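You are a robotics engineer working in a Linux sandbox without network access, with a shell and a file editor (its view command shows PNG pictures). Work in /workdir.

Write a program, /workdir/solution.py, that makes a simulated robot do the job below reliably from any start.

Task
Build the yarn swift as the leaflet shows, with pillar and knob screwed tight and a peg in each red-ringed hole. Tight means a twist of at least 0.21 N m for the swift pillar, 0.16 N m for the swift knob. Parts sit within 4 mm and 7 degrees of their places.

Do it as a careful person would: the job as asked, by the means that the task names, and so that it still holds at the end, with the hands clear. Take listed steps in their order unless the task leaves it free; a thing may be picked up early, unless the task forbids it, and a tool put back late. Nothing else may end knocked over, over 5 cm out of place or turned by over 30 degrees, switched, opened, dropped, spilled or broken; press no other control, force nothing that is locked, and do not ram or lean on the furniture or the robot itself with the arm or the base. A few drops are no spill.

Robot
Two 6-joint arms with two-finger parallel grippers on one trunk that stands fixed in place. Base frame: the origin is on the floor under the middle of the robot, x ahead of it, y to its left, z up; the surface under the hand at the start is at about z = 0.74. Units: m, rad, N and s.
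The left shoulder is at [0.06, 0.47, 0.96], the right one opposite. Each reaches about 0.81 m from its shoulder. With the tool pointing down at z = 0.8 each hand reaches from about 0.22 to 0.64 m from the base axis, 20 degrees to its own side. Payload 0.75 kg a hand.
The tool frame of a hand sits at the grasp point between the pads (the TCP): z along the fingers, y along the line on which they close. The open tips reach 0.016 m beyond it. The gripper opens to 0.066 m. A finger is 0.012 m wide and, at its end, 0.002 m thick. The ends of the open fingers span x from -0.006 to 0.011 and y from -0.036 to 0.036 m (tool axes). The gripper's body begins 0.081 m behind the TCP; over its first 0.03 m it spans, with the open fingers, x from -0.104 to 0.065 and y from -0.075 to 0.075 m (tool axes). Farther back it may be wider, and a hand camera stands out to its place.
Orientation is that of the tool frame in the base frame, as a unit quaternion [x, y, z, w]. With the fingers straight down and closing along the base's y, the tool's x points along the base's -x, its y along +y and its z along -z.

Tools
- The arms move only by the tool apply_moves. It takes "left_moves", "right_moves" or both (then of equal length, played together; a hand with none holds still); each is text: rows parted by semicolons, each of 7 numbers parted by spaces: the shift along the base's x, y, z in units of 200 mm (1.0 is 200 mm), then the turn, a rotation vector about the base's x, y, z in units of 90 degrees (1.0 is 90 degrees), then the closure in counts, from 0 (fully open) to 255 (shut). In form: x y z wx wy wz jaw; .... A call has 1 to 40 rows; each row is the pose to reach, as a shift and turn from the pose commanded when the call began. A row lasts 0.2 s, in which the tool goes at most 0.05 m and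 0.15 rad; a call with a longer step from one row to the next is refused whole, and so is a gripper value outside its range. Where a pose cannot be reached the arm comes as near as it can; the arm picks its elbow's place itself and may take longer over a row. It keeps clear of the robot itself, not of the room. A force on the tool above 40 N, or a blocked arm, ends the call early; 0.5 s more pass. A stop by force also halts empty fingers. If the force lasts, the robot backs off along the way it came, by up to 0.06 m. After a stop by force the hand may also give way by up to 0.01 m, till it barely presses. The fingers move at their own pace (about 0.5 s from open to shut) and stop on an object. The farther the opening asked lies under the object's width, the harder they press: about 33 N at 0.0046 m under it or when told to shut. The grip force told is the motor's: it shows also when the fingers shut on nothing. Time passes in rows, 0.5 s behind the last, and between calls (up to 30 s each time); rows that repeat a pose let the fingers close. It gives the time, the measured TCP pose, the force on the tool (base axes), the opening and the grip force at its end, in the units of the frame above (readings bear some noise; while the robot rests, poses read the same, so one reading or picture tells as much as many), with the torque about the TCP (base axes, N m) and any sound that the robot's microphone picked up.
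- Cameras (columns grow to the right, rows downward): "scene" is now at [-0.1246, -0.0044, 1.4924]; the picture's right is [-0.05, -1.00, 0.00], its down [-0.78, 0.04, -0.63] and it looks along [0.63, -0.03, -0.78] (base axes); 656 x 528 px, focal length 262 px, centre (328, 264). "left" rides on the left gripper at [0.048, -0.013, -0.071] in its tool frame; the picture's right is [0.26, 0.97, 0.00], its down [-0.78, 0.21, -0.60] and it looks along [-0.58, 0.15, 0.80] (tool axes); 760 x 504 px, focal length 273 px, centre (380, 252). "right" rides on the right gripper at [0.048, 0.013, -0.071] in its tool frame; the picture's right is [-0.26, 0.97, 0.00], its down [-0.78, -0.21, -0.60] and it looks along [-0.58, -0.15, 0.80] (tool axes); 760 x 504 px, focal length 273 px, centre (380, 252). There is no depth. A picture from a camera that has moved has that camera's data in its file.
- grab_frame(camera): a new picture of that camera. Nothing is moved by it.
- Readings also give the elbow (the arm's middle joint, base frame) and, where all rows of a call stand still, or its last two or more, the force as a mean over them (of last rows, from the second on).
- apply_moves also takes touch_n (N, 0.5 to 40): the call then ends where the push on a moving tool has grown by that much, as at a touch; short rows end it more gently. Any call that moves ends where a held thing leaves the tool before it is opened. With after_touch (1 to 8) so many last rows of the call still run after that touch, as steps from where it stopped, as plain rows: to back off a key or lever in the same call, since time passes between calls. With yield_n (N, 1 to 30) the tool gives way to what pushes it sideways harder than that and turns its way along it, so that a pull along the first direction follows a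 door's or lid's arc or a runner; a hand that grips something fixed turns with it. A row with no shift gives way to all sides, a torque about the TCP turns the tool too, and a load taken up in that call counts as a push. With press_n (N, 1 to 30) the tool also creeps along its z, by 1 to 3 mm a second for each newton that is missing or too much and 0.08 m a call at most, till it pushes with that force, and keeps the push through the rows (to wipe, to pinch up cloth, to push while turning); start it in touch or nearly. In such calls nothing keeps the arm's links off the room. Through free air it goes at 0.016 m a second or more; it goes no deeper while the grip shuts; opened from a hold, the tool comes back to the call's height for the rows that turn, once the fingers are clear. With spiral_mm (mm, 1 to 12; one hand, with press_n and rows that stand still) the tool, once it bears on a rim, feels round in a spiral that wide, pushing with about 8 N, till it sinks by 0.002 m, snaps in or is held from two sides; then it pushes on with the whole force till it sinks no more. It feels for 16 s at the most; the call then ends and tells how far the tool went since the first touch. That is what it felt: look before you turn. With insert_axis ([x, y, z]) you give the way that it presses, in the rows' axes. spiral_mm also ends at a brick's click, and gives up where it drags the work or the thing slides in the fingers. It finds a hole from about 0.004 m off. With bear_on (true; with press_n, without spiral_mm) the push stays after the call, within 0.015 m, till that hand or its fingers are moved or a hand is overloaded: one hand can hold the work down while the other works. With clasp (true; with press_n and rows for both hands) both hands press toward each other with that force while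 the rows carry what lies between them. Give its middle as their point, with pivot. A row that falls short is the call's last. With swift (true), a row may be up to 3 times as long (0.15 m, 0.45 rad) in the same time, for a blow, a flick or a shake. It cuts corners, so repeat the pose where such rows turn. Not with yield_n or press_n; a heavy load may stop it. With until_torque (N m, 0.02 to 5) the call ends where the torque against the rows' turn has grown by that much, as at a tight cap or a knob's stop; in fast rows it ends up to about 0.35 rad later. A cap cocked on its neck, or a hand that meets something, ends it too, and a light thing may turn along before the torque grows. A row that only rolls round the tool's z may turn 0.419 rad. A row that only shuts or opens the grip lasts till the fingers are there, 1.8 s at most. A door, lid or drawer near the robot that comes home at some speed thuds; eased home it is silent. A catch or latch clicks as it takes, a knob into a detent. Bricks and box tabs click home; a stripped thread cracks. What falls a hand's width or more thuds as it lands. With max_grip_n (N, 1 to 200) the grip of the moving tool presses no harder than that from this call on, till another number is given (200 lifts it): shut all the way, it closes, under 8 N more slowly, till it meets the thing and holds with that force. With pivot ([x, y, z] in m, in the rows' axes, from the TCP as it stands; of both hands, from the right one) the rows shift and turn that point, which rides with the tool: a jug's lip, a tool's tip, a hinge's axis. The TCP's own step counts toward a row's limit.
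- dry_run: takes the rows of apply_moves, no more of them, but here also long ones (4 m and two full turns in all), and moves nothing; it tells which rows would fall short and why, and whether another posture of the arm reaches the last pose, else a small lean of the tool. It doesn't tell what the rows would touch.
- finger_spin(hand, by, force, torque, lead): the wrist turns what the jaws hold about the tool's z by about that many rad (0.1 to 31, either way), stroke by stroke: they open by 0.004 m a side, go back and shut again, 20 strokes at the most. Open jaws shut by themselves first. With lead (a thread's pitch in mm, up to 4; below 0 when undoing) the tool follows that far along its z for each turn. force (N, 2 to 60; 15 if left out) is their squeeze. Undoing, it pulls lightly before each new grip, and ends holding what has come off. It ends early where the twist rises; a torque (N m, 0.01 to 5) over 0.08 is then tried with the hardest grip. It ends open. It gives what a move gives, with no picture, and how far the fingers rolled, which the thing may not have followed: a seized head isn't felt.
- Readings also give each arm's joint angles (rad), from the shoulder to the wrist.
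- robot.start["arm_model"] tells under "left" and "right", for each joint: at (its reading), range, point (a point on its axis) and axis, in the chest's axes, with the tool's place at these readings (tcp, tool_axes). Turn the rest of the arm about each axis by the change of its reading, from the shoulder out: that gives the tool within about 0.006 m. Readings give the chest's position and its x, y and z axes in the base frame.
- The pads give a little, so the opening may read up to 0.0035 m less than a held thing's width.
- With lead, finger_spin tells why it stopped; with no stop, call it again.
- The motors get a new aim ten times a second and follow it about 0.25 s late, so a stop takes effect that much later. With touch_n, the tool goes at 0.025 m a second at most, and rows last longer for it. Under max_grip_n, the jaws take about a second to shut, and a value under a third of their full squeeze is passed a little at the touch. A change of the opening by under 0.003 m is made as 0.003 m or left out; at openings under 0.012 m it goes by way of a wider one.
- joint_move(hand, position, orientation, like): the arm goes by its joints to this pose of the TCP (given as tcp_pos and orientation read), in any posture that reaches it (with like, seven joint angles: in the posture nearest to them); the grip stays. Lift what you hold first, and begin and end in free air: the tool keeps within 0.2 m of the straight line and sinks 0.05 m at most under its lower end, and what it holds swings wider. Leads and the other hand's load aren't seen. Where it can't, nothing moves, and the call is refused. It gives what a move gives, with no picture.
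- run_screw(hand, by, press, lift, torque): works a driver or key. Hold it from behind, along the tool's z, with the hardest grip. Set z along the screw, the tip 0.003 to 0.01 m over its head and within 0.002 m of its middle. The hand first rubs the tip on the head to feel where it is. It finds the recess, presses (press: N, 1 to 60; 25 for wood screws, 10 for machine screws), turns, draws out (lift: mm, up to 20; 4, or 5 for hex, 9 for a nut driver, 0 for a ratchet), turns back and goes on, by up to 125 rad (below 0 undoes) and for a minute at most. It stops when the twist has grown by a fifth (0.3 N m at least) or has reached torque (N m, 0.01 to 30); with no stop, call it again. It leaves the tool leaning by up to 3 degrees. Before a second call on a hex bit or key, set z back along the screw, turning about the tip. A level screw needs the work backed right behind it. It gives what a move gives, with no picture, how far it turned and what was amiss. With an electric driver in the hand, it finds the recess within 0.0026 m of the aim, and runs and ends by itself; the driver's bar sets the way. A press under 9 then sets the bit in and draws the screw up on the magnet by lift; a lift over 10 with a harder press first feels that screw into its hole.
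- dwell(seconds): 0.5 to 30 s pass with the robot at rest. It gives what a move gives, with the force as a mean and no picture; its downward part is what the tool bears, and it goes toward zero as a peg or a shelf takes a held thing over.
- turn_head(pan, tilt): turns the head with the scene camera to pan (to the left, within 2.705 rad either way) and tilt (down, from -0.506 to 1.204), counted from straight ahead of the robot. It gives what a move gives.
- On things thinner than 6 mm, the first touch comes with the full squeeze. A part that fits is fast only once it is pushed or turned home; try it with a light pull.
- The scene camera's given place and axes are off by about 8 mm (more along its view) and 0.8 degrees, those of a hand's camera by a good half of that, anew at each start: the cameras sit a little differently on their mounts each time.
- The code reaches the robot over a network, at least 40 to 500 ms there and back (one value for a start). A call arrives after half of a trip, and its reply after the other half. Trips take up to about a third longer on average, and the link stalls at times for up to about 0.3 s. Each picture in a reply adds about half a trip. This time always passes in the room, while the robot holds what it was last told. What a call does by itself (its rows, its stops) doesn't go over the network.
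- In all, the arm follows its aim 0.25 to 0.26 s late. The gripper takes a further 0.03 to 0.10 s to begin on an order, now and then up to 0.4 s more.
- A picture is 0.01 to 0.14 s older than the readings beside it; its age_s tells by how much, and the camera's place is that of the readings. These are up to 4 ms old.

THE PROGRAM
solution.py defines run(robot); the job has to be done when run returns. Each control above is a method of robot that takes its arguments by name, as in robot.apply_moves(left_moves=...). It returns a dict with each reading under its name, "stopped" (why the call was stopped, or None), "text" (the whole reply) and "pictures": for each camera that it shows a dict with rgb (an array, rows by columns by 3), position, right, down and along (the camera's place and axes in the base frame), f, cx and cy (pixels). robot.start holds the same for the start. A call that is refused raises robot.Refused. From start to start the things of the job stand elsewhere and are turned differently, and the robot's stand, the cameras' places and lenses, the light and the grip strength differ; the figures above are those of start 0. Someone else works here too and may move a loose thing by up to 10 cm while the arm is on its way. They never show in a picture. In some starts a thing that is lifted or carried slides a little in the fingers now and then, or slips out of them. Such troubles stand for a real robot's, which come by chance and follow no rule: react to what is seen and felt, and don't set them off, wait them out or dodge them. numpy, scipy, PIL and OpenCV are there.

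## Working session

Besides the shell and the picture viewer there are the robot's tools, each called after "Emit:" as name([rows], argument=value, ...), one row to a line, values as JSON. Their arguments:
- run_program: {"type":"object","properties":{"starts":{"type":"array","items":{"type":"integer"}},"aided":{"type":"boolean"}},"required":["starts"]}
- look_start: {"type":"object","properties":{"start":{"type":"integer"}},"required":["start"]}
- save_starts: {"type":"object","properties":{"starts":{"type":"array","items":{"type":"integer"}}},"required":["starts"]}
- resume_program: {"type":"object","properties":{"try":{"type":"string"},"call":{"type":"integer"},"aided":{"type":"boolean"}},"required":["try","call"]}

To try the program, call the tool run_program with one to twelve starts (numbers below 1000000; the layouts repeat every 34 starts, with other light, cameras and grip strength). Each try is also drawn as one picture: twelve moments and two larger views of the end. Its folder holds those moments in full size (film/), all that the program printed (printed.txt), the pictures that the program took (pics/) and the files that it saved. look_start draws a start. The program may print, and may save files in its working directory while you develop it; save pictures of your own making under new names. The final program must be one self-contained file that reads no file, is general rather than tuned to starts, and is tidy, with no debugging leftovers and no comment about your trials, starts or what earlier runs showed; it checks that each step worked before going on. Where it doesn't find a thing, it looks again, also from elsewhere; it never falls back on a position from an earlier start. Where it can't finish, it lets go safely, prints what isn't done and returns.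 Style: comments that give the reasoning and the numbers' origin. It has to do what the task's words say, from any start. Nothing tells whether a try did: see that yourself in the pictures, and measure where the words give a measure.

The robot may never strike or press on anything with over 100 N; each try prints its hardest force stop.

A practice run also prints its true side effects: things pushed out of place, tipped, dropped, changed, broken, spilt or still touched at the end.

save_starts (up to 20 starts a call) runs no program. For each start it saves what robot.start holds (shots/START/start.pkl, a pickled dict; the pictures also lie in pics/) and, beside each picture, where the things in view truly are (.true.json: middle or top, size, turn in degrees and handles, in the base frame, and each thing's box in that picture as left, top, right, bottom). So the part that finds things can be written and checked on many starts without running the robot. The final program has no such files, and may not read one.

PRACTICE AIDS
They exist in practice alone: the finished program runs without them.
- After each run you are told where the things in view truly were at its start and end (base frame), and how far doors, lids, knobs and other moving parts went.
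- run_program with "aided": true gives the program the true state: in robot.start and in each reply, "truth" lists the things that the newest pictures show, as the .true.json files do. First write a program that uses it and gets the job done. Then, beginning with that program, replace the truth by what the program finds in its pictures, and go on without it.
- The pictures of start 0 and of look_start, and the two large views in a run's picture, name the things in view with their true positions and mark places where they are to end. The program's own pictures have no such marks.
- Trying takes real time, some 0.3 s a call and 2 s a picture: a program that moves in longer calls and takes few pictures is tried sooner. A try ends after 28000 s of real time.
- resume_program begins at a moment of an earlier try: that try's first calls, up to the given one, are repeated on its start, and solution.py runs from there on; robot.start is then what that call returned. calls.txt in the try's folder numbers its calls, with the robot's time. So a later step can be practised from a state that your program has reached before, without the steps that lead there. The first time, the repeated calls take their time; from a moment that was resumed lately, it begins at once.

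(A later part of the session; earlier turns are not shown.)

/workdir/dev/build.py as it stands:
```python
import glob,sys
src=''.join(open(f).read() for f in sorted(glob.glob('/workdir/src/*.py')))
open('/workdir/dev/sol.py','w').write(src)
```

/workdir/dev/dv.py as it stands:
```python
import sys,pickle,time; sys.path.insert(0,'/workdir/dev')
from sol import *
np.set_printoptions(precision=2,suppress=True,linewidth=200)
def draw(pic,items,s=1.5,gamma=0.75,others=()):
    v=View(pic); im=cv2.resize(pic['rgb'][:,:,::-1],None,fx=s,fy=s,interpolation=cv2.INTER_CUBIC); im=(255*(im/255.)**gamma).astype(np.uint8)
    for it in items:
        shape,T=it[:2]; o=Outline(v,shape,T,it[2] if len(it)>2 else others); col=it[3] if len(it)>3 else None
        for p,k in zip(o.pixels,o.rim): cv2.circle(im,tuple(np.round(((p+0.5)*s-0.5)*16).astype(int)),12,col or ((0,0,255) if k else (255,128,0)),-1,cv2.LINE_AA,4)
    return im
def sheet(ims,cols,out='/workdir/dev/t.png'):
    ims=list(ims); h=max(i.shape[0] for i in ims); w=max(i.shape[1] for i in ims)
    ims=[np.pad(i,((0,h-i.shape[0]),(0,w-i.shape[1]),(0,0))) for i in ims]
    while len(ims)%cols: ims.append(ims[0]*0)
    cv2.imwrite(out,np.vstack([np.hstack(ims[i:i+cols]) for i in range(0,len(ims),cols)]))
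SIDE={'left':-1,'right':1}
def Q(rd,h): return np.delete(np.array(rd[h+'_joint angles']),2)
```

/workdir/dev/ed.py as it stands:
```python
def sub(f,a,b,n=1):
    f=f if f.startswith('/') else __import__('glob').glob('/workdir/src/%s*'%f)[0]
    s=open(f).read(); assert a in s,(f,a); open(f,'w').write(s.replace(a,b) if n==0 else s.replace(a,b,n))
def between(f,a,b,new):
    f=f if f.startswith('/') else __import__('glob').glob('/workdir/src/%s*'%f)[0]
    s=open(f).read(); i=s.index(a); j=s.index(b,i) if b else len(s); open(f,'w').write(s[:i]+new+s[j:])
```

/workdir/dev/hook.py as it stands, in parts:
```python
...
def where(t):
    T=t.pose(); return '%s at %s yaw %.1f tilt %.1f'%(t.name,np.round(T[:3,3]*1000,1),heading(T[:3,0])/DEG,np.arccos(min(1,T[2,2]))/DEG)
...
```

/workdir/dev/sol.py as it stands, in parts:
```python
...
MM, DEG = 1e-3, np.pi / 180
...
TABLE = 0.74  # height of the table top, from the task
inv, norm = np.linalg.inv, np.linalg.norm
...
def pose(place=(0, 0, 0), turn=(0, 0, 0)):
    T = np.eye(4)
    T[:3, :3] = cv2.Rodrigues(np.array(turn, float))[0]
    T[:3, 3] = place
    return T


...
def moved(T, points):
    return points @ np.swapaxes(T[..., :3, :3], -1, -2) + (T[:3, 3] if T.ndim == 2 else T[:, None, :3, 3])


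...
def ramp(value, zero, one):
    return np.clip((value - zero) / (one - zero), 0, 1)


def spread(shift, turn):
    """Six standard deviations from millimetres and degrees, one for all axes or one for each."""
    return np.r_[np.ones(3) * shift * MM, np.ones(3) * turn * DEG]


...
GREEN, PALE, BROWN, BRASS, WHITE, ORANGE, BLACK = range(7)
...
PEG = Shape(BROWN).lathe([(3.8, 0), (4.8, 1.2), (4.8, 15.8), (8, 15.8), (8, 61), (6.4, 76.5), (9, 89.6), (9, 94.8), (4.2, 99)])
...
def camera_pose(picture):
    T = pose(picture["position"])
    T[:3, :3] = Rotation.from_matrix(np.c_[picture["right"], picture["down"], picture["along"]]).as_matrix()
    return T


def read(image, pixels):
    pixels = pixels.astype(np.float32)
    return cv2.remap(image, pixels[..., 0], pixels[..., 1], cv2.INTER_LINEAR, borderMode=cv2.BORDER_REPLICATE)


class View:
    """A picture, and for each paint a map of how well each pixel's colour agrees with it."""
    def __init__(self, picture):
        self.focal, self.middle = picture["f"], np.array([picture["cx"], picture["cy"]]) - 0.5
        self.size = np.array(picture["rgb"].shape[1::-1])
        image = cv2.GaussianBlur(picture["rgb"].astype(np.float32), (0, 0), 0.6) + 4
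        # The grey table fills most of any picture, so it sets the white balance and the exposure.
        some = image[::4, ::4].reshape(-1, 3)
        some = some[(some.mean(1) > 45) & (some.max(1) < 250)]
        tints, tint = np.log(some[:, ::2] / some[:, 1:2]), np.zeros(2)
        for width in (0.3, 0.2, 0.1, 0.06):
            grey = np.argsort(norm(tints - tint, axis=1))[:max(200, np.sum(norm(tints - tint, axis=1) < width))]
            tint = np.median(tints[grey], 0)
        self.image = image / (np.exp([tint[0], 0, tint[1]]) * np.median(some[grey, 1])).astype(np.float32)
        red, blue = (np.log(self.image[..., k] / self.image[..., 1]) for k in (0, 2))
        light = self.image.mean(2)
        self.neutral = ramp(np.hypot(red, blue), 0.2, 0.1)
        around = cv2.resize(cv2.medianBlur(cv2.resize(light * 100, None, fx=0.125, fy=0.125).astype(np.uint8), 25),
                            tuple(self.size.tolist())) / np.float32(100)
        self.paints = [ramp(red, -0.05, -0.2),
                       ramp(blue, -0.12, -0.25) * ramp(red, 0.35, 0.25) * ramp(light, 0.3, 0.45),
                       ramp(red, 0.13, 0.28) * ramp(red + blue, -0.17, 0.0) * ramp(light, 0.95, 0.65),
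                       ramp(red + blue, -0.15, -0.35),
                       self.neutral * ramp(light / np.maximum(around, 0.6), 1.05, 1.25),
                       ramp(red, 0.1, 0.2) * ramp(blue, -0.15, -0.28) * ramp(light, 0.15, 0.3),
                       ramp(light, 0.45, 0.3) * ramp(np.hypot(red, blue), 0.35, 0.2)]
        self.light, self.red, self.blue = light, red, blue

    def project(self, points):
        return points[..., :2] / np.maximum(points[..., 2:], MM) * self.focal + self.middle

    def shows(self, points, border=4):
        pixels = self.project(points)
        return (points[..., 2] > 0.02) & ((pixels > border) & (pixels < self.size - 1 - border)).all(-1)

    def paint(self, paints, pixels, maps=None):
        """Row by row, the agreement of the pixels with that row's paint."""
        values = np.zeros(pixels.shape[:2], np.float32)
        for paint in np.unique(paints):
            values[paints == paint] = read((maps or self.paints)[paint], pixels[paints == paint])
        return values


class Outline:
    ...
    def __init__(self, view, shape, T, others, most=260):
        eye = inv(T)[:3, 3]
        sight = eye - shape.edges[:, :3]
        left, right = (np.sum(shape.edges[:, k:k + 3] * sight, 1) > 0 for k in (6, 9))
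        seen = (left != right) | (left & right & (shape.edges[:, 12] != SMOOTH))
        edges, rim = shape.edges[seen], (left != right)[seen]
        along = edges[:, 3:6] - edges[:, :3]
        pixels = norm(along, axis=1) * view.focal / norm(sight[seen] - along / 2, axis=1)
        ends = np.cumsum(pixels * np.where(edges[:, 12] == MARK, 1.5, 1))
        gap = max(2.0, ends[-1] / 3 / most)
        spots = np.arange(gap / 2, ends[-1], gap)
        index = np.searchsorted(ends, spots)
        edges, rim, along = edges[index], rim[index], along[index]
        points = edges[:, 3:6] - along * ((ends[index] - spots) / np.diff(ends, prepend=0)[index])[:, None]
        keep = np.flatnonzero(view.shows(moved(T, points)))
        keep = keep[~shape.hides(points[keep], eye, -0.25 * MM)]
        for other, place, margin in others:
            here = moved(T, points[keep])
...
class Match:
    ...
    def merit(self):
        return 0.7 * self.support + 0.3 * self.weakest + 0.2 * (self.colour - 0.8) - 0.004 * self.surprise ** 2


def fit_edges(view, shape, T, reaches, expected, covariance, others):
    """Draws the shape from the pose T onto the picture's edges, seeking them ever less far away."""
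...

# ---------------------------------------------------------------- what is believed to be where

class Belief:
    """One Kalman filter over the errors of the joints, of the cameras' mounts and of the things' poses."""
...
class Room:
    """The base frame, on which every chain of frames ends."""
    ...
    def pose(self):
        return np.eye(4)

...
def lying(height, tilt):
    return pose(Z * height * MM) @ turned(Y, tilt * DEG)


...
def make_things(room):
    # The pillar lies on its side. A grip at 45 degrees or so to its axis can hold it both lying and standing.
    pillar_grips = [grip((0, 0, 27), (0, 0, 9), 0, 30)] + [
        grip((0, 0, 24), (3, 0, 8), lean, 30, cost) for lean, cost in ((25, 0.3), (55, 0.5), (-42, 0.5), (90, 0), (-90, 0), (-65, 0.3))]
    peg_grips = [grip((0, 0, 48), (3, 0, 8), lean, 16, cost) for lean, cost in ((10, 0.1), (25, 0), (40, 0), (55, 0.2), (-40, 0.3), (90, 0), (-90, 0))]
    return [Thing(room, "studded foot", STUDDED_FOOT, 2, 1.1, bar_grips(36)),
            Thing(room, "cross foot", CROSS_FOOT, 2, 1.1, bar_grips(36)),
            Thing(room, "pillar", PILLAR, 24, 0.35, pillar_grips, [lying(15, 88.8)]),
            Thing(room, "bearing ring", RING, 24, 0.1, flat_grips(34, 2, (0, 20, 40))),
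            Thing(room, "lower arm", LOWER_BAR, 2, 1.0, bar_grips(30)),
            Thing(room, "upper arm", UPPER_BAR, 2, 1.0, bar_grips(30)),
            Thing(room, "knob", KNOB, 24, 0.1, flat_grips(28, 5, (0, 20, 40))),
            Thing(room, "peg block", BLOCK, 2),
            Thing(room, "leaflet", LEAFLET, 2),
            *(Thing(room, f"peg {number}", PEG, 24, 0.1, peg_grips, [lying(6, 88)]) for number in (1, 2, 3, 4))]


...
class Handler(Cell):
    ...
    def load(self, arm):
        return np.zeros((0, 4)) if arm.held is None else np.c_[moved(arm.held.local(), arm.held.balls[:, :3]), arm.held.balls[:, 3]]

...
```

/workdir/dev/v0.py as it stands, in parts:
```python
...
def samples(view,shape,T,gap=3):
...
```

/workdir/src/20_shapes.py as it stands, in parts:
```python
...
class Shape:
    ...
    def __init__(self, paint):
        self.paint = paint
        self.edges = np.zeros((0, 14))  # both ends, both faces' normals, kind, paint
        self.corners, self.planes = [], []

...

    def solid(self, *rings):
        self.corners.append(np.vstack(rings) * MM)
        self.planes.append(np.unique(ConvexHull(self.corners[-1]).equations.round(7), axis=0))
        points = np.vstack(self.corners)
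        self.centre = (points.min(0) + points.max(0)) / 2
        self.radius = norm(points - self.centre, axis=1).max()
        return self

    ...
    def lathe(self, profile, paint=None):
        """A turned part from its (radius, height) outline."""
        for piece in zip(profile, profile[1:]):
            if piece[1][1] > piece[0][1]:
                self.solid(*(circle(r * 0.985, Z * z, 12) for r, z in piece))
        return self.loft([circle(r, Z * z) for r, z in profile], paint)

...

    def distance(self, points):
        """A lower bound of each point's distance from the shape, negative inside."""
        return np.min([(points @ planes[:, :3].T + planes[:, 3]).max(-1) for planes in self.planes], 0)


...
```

View /workdir/dev/t.png

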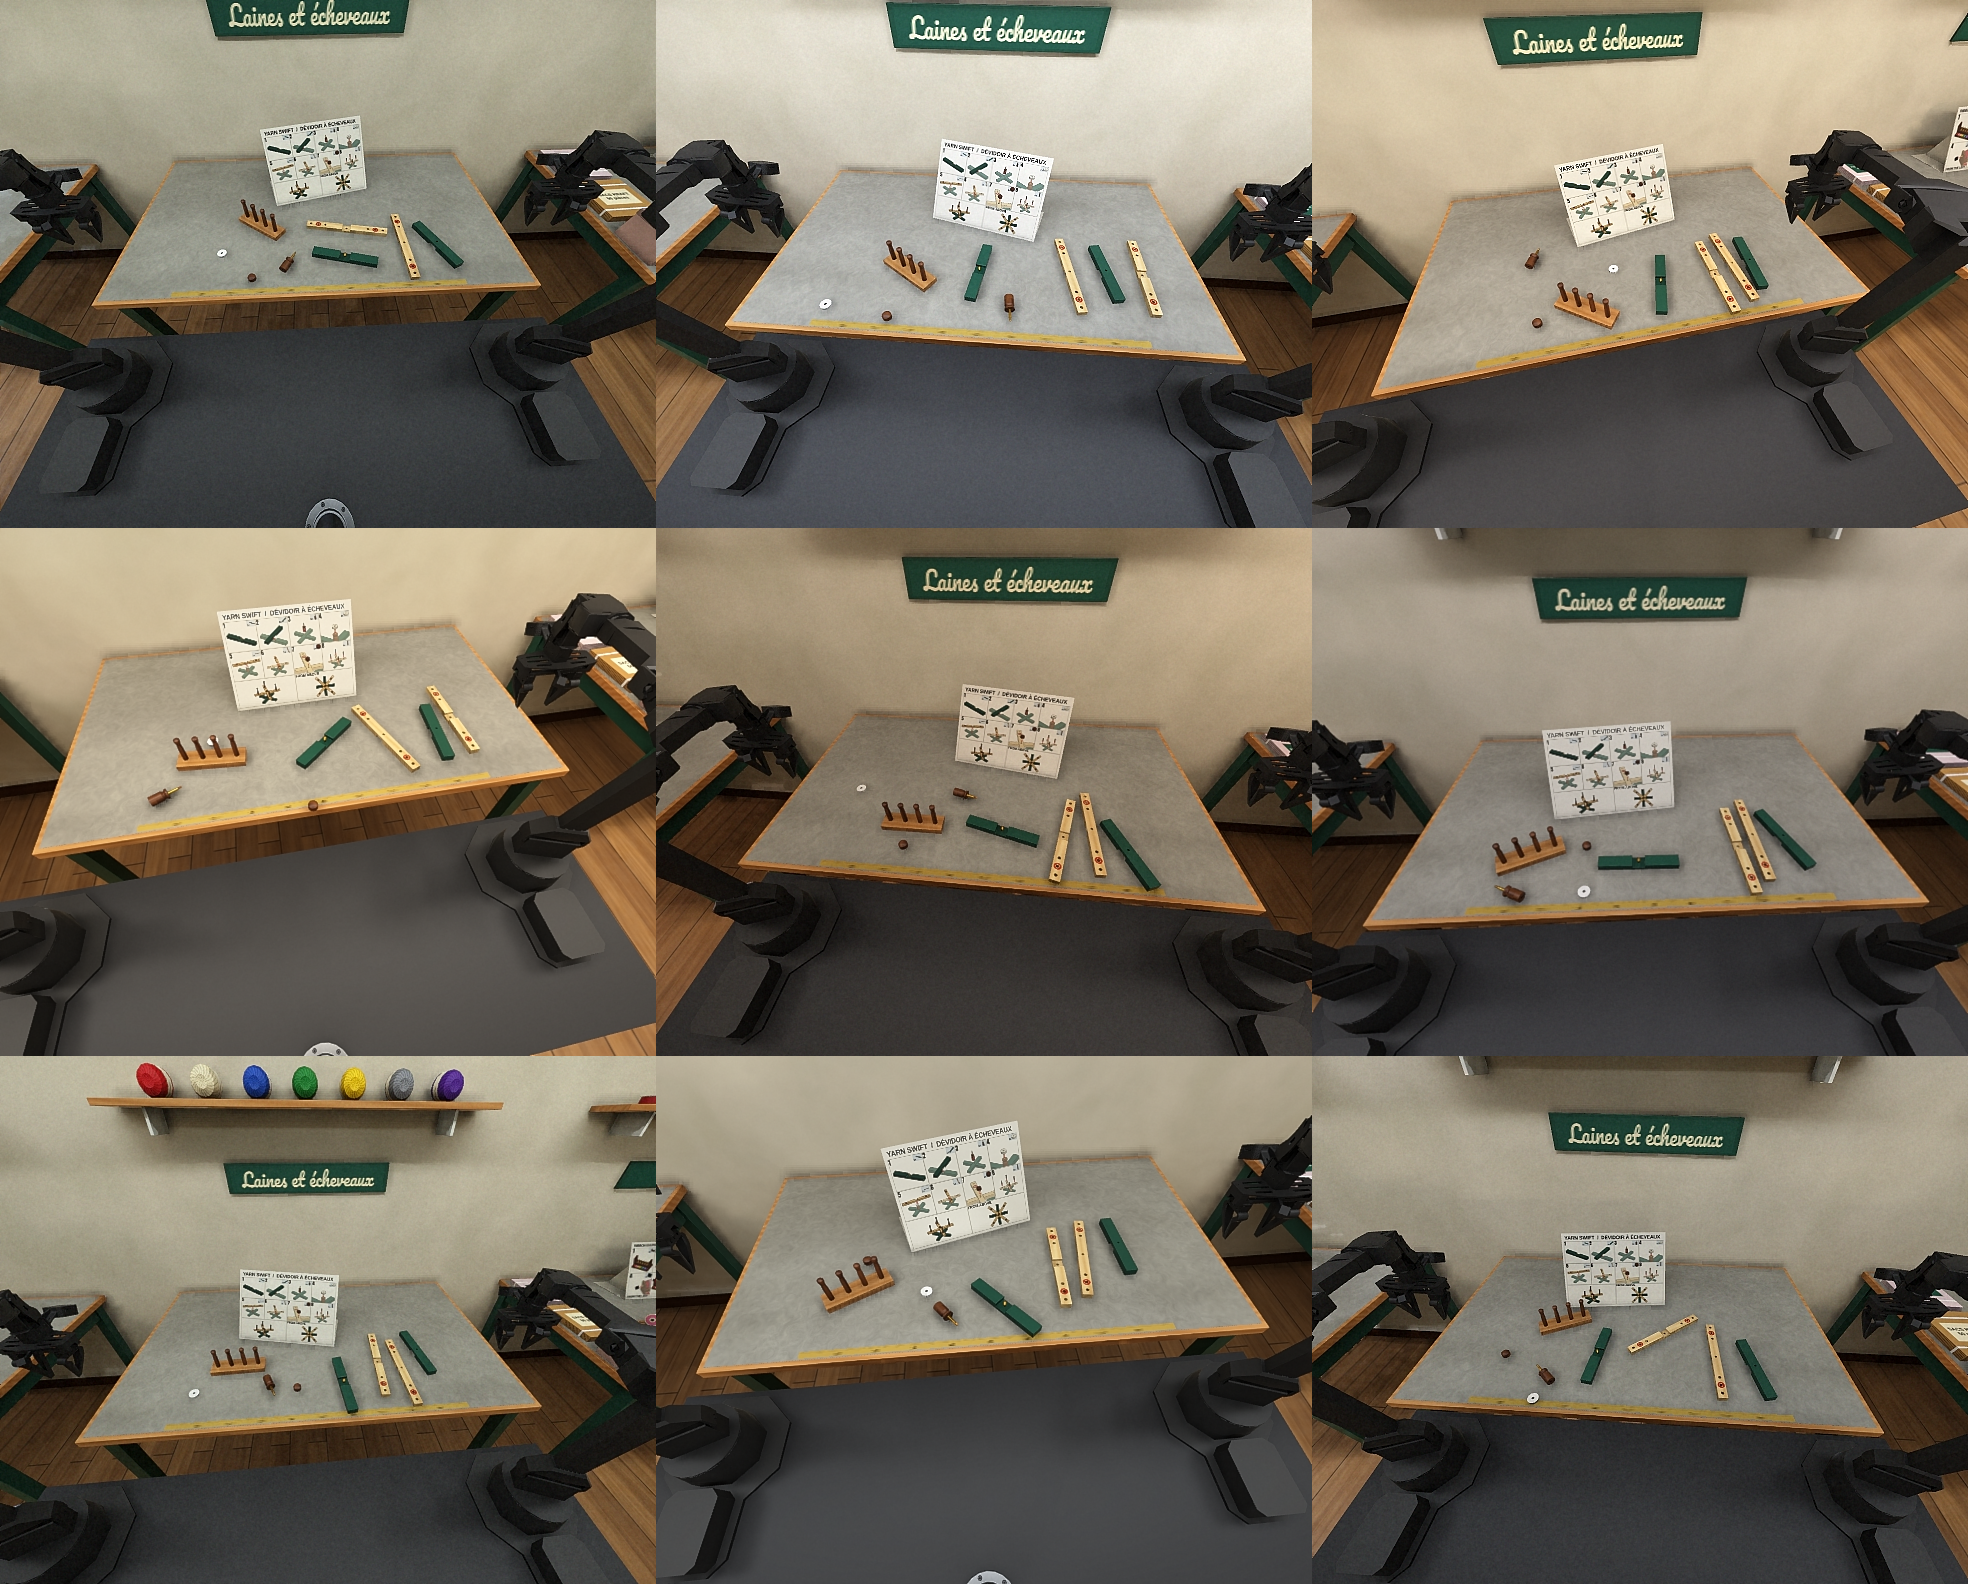

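```bash
cd /workdir/dev; export OMP_NUM_THREADS=1; python3 - <<'E'
from ed import *
sub('30','''        # The grey table fills most of any picture, so it sets the white balance and the exposure.
        some = image[::4, ::4].reshape(-1, 3)
        some = some[(some.mean(1) > 45) & (some.max(1) < 250)]
''','''        # The grey table sets the white balance and the exposure; its middle is taken if enough of that is in view.
        some = image[::4, ::4].reshape(-1, 3)
        usable = (some.mean(1) > 45) & (some.max(1) < 250)
        ground = self.ground(camera_pose(picture), np.mgrid[:self.size[0]:4, :self.size[1]:4].T.reshape(-1, 2), TABLE)
        middle = usable & (abs(ground[:, :2] - (0.55, 0)) < (0.3, 0.6)).all(1)
        some = some[middle if middle.sum() > 1000 else usable]
''')
sub('30','''    def shows(self''','''    def ground(self, camera, pixels, height):
        """Where the pixels' rays come down to this height; far away for those that do not."""
        rays = np.c_[(pixels - self.middle) / self.focal, np.ones(len(pixels))] @ camera[:3, :3].T
        return camera[:3, 3] + rays * (height - camera[2, 3]) / np.minimum(rays[:, 2:], -1e-3)

    def shows(self''')
E
python3 build.py; cat > t25.py <<'E'
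from dv import *
D=pickle.load(open('scenes.pkl','rb')); ims=[]
g=np.stack(np.meshgrid(np.arange(.95,.15,-.003),np.arange(.7,-.7,-.003),indexing='ij'),-1); g=np.concatenate([g,np.full(g.shape[:2]+(1,),.755)],-1)
for s,pic,tr in [D[k] for k in (1,3,4,6,10)]:
    v=View(pic); px=v.project(moved(inv(camera_pose(pic)),g))
    P=[read(p.astype(np.float32),px) for p in v.paints]
    ims+=[np.clip(read(v.image,px)[:,:,::-1]*150,0,255).astype(np.uint8),(np.dstack([P[BROWN],P[GREEN],P[PALE]])*255).astype(np.uint8),(np.dstack([P[WHITE],P[BRASS],P[ORANGE]])*255).astype(np.uint8),(np.dstack([np.clip(read(v.light,px)-.5,0,1)]*3)*255).astype(np.uint8)]
sheet(ims,4)
E
python3 t25.py
```

```text
(no output)
```

View /workdir/dev/t.png

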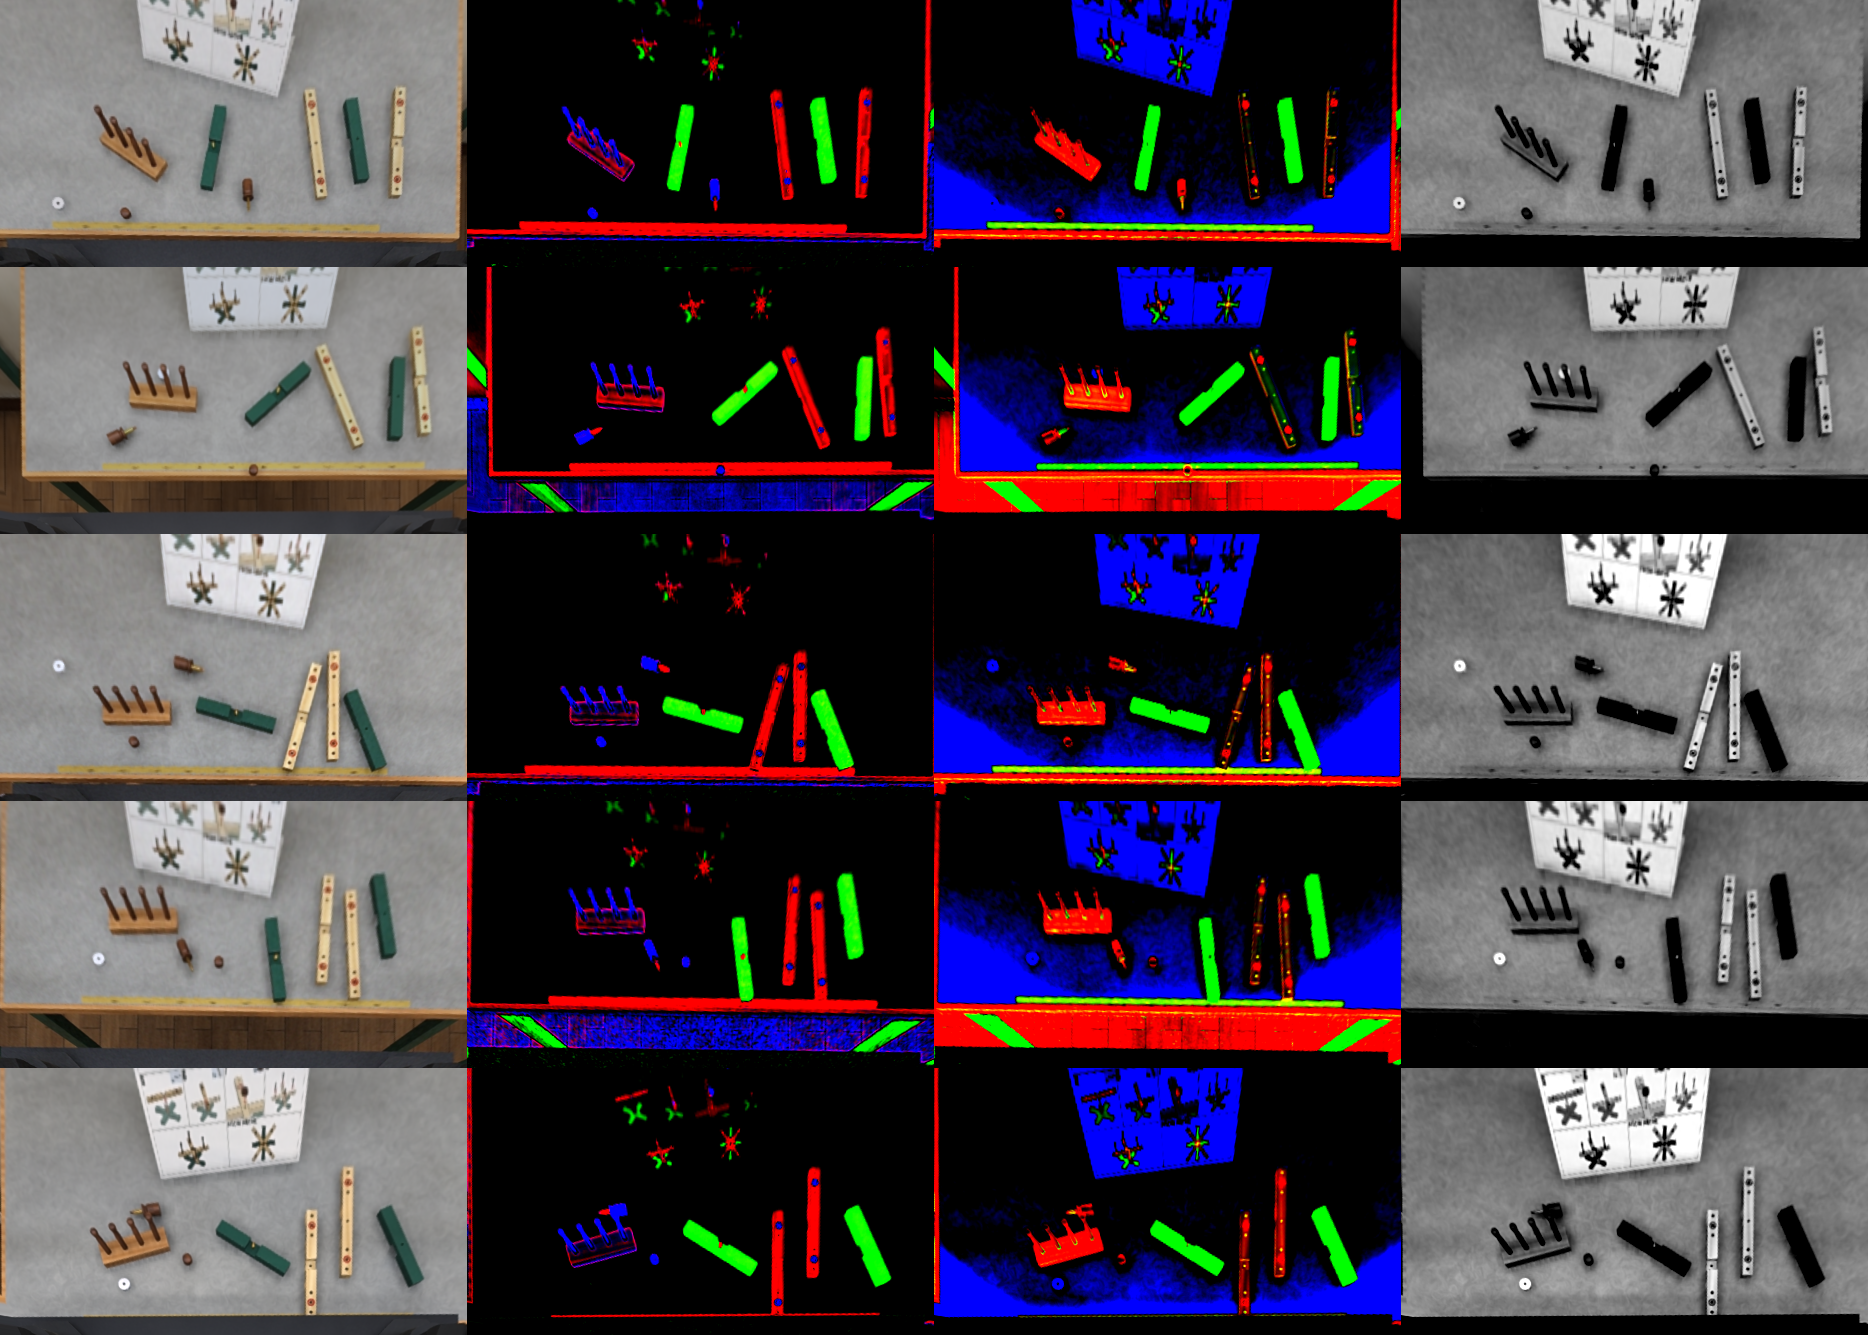

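```bash
cd /workdir/dev; export OMP_NUM_THREADS=1; cat > t26.py <<'E'
from dv import *
D=pickle.load(open('scenes.pkl','rb'))
for s,pic,tr in D:
    v=View(pic); g=v.ground(camera_pose(pic),np.mgrid[:v.size[0],:v.size[1]].T.reshape(-1,2),TABLE).reshape(v.light.shape+(3,))
    m=cv2.erode((v.paints[PALE]>.8).astype(np.uint8),np.ones((3,3)))>0
    ru=m&(g[...,0]<.4)&(g[...,0]>.2)&(g[...,1]>0.05)&(g[...,1]<.3); ar=m&(g[...,0]>.42)&(g[...,0]<.8)&(g[...,1]<-0.1)&(g[...,1]>-.6)
    f=lambda k:[np.round(np.percentile(a[k],[10,50,90]),2) for a in (v.red,v.red+v.blue,v.light)] if k.sum() else None
    print(s,'ruler',*(f(ru) or []),'arm',*f(ar))
E
python3 t26.py
```

```text
0 ruler [0.14 0.15 0.19] [-0.48 -0.38 -0.12] [0.93 1.   1.03] arm [0.13 0.15 0.17] [-0.2  -0.15 -0.11] [0.72 1.23 1.32]
1 ruler [0.12 0.14 0.24] [-0.48 -0.35 -0.1 ] [0.88 0.93 0.97] arm [0.1  0.12 0.18] [-0.22 -0.17 -0.14] [0.62 1.12 1.17]
2 ruler [0.13 0.15 0.17] [-0.52 -0.45 -0.12] [0.81 0.88 0.91] arm [0.08 0.12 0.18] [-0.26 -0.19 -0.15] [0.68 1.15 1.23]
3 ruler [0.09 0.11 0.22] [-0.5  -0.31 -0.13] [0.94 0.99 1.03] arm [0.08 0.12 0.18] [-0.3  -0.21 -0.17] [0.59 0.9  1.16]
4 ruler [0.13 0.16 0.18] [-0.55 -0.47 -0.14] [0.84 0.9  0.93] arm [0.12 0.15 0.17] [-0.2  -0.16 -0.13] [1.16 1.28 1.35]
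5 ruler [0.14 0.16 0.17] [-0.53 -0.47 -0.22] [0.84 0.92 0.96] arm [0.12 0.14 0.17] [-0.19 -0.16 -0.13] [0.83 1.18 1.27]
6 ruler [0.13 0.15 0.2 ] [-0.49 -0.38 -0.09] [0.93 1.   1.03] arm [0.11 0.13 0.16] [-0.2  -0.16 -0.12] [0.98 1.24 1.33]
7 ruler [0.13 0.15 0.18] [-0.49 -0.42 -0.1 ] [0.98 1.03 1.07] arm [0.11 0.13 0.17] [-0.19 -0.15 -0.12] [0.92 1.21 1.29]
8 ruler [0.14 0.16 0.18] [-0.52 -0.44 -0.14] [0.84 0.91 0.94] arm [0.13 0.16 0.18] [-0.17 -0.14 -0.1 ] [1.04 1.26 1.35]
9 ruler [0.14 0.16 0.22] [-0.52 -0.45 -0.1 ] [0.86 0.91 0.96] arm [0.07 0.11 0.16] [-0.21 -0.18 -0.16] [0.8  1.2  1.27]
10 ruler arm [0.15 0.17 0.19] [-0.17 -0.13 -0.1 ] [1.06 1.26 1.34]
11 ruler [0.14 0.16 0.18] [-0.52 -0.43 -0.12] [0.85 0.9  0.93] arm [0.13 0.15 0.19] [-0.2  -0.15 -0.12] [0.84 1.21 1.35]
```

```bash
cd /workdir/dev; export OMP_NUM_THREADS=1; python3 - <<'E'
from ed import *
sub('30','''        around = cv2.resize(cv2.medianBlur(cv2.resize(light * 100, None, fx=0.125, fy=0.125).astype(np.uint8), 25),
                            tuple(self.size.tolist())) / np.float32(100)
''','''        self.grey = (np.hypot(red, blue) < 0.13) & (light > 0.6)
        around = cv2.resize(np.where(self.grey, light, 1).clip(0, 2.5) * 100, None, fx=0.125, fy=0.125).astype(np.uint8)
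        around = cv2.resize(cv2.medianBlur(around, 25), tuple(self.size.tolist())) / np.float32(100)
''')
sub('30','''        self.neutral = ramp(np.hypot(red, blue), 0.2, 0.1)
''','')
sub('30',"ramp(red, 0.35, 0.25) * ramp(light, 0.3, 0.45),","ramp(red, 0.35, 0.25) * ramp(red + blue, -0.42, -0.3) * ramp(light, 0.3, 0.45),")
sub('30',"self.neutral * ramp(light / np.maximum(around, 0.6), 1.05, 1.25),","ramp(np.hypot(red, blue), 0.2, 0.1) * ramp(light / around, 1.05, 1.25),")
sub('30',"        self.light, self.red, self.blue = light, red, blue\n","")
sub('30',"gap = max(2.0, ends[-1] / 3 / most)","gap = max(min(2, ends[-1] / 40), ends[-1] / 3 / most)")
sub('20',"self.corners, self.planes = [], []","self.corners, self.planes, self.paints = [], [], []")
sub('20',"    def solid(self, *rings):\n","    def solid(self, *rings, paint=None):\n        self.paints.append(self.paint if paint is None else paint)\n")
sub('20',"for r, z in piece))","for r, z in piece), paint=paint)")
sub('20','''    def distance(self''','''    def samples(self, random, count=80):
        """Points spread through the solids, and the paint of each."""
        sizes = np.array([norm(np.ptp(corners, axis=0)) for corners in self.corners])
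        chosen = np.searchsorted(np.cumsum(sizes), (np.arange(count) + 0.5) / count * sizes.sum())
        points = [random.dirichlet(np.full(len(self.corners[k]), 2 / len(self.corners[k]))) @ self.corners[k] for k in chosen]
        return np.array(points), np.array(self.paints)[chosen]

    def distance(self''')
sub('30','''# ---------------------------------------------------------------- what is believed''','''def find_table(view, camera):
    """The half-planes that bound the near part of the table: the largest patch of grey at its height."""
    grid = np.mgrid[0.15:0.95:0.005, -0.9:0.9:0.005, TABLE:TABLE + 1][..., 0].transpose(1, 2, 0)
    points = moved(inv(camera), grid)
    grey = read(view.grey.astype(np.uint8), view.project(points)) * view.shows(points)
    labels = cv2.connectedComponents(cv2.morphologyEx(grey, cv2.MORPH_OPEN, np.ones((3, 3))))[1]
    return ConvexHull(grid[labels == 1 + np.bincount(labels.ravel())[1:].argmax(), :2]).equations


def inside(table, points):
    """How far each point is from the table's nearest edge."""
    return -(points[..., :2] @ table[:, :2].T + table[:, 2]).max(-1)


def seek(view, camera, shape, rests, others, table):
    """Poses on the table in which the shape covers much of its paint that the others don't account for.

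    Gives the best one for each way of resting and each quarter turn, with the share that it covers."""
    random, taken = np.random.default_rng(0), np.zeros(view.size[::-1], np.uint8)
    for other, place, _ in others:
        for corners in (moved(place, corners) for corners in other.corners):
            if corners[:, 2].min() > 0.01:
                cv2.fillConvexPoly(taken, cv2.convexHull(view.project(corners).round().astype(np.int32)), 1)
    taken = cv2.dilate(taken, np.ones((3, 3))) > 0
    points, paints = shape.samples(random)
    # What is hidden or out of the picture tells nothing either way.
    maps = {paint: np.where(taken, np.float32(0.3), view.paints[paint]) for paint in set(paints)}
    for agreement in maps.values():
        agreement[[0, -1]] = agreement[:, [0, -1]] = 0.3
    back, cell, guesses = inv(camera), 0.005 + shape.radius / 25, []

    def cover(around, trials):
        flat = (around[:, None, 0] + 1j * around[:, None, 1]) * np.exp(1j * trials[:, 2]) + trials[:, 0] + 1j * trials[:, 1]
        there = np.stack(np.broadcast_arrays(flat.real, flat.imag, TABLE + around[:, None, 2]), -1)
        return view.paint(paints, view.project(moved(back, there)), maps).mean(0) * (inside(table, trials) > 0)

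    for rest in rests:
        centre = moved(rest, shape.centre)
        around = moved(rest, points) - centre * [1, 1, 0]
        seeds = view.ground(camera, np.argwhere(maps[shape.paint] > 0.5)[:, ::-1], TABLE + centre[2])
        seeds = np.unique((seeds[inside(table, seeds) > 0, :2] / cell).round(), axis=0) * cell
        for quarter in np.arange(4 if len(seeds) else 0) * np.pi / 2:
            trials = np.vstack([np.c_[seeds, np.full(len(seeds), quarter + yaw)] for yaw in np.arange(0, 90, 9) * DEG])
            trials = random.permutation(trials)[:8000]
            for width in (1, 0.6, 0.35, 0.2):
                best = trials[np.argsort(-cover(around, trials))[:10]]
                trials = np.vstack([best, np.repeat(best, 40, 0) + random.normal(size=(400, 3)) * width * [cell, cell, 0.1]])
            x, y, yaw = best[0]
            guesses.append((cover(around, best[:1])[0], pose((x, y, TABLE), Z * yaw) @ pose(-centre * [1, 1, 0]) @ rest))
    return sorted(guesses, key=lambda guess: -guess[0])


# ---------------------------------------------------------------- what is believed''')
sub('45',"""[lying(6, 88)]""","""[lying(7.7, 89.2)]""")
E
python3 build.py; cat > t27.py <<'E'
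from dv import *
D=pickle.load(open('scenes.pkl','rb')); ims=[]
for s,pic,tr in D:
    t0=time.time(); v=View(pic); C=camera_pose(pic); table=find_table(v,C); oth=[]; txt=''; items=[]
    th={t.name:t for t in make_things(Room(Belief()))}
    for n in ('leaflet','cross foot','cross foot','upper arm','upper arm','peg block','pillar','knob','bearing ring'):
        t=th[n]; g=seek(v,C,t.shape,t.rests[-1:],oth,table); res=[]
        for sc,T in g:
            if sc<g[0][0]-.15: continue
            Tc=inv(C)@T; cov=np.diag(spread(4 if n!='leaflet' else 15,3)**2)
            m=fit_edges(v,t.shape,Tc,[4,3,2,2],Tc,cov,oth)
            if m: res.append((sc+m.merit(),sc,m,Tc))
        if not res: txt+=' %s NONE'%n; continue
        _,sc,m,Tc=max(res,key=lambda r:r[0]); txt+=' %s %d:%d/%d/%d'%(n[:3],sc*100,m.support*100,m.weakest*100,m.colour*100)
        items.append((t.shape,m.T,list(oth))); oth.append((t.shape,m.T,1e-3))
        if n=='peg block':
            for x in (-.075,-.025,.025,.075): oth.append((PEG,m.T@pose([x,0,.004]),1e-3))
    print(s,'%.1fs'%(time.time()-t0),txt,'front %.3f'%min(x for x in np.arange(.1,.5,.002) if inside(table,np.array([x,0]))>0))
    c=v.project(moved(inv(C),np.array([.56,-.04,.74]))); im=draw(pic,items,2,1); x,y=(c*2).astype(int); ims.append(im[max(0,y-270):y+160,max(0,x-330):x+330])
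sheet(ims,3)
E
python3 t27.py
```

```text
0 0.9s  lea 85:47/42/43 cro 100:99/95/99 cro 99:94/86/97 upp 89:87/85/87 upp 86:72/64/87 peg 95:87/82/92 pil 74:100/94/73 kno 76:100/92/100 bea 99:67/55/98 front 0.366
1 0.8s  lea 73:45/27/30 cro 99:98/94/99 cro 99:98/91/98 upp 79:92/88/79 upp 78:91/88/81 peg 95:91/85/96 pil 86:97/86/61 kno 76:100/94/100 bea 100:6/3/100 front 0.270
2 0.9s  lea 71:43/41/71 cro 100:93/92/98 cro 99:98/89/99 upp 84:93/92/88 upp 86:83/78/84 peg 99:93/92/97 pil 77:97/92/73 kno 76:100/93/99 bea 100:50/46/99 front 0.268
3 0.9s  lea 79:58/49/65 cro 99:98/93/98 cro 97:90/84/97 upp 84:92/91/86 upp 80:87/85/83 peg 99:92/90/96 pil 85:61/71/54 knob NONE bea 100:17/13/99 front 0.354
4 0.8s  lea 78:93/93/85 cro 99:98/95/96 cro 98:94/88/97 upp 87:91/90/86 upp 80:96/91/78 peg 97:92/88/94 pil 86:81/81/61 kno 76:100/94/99 bea 90:74/70/92 front 0.240
5 0.9s  lea 82:80/61/89 cro 99:98/95/98 cro 97:93/89/95 upp 91:89/88/91 upp 88:91/88/88 peg 98:94/91/96 pil 81:93/85/78 kno 74:100/93/100 bea 94:83/76/100 front 0.254
6 0.8s  lea 79:55/37/69 cro 99:98/92/99 cro 98:97/92/93 upp 86:89/86/85 upp 84:85/80/84 peg 99:88/88/96 pil 77:82/75/55 kno 74:100/93/99 bea 100:51/44/99 front 0.348
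7 0.9s  lea 82:47/27/86 cro 99:97/93/99 cro 98:91/84/95 upp 85:85/79/90 upp 85:71/66/89 peg 98:94/92/96 pil 74:74/75/62 kno 72:100/90/100 bea 100:43/42/99 front 0.300
8 0.9s  lea 81:87/70/81 cro 99:97/93/99 cro 97:93/88/98 upp 88:90/89/85 upp 84:86/84/84 peg 98:95/92/96 pil 78:95/85/69 kno 76:100/93/100 bea 89:93/88/99 front 0.224
9 0.9s  lea 78:37/31/47 cro 99:97/93/99 cro 98:98/85/97 upp 81:73/65/78 upp 89:94/92/89 peg 99:94/91/98 pil 74:98/89/68 kno 74:100/92/99 bea 93:76/75/98 front 0.254
10 0.9s  lea 83:63/47/87 cro 100:98/93/99 cro 99:94/90/97 upp 86:91/89/90 upp 84:73/69/76 peg 99:93/89/98 pil 70:57/47/60 kno 75:100/93/99 bea 100:35/31/99 front 0.212
11 0.8s  lea 75:78/59/69 cro 99:97/93/98 cro 96:98/87/96 upp 90:86/80/91 upp 86:67/62/89 peg 99:94/94/96 pil 80:91/84/74 kno 74:100/93/99 bea 95:76/74/98 front 0.262
```

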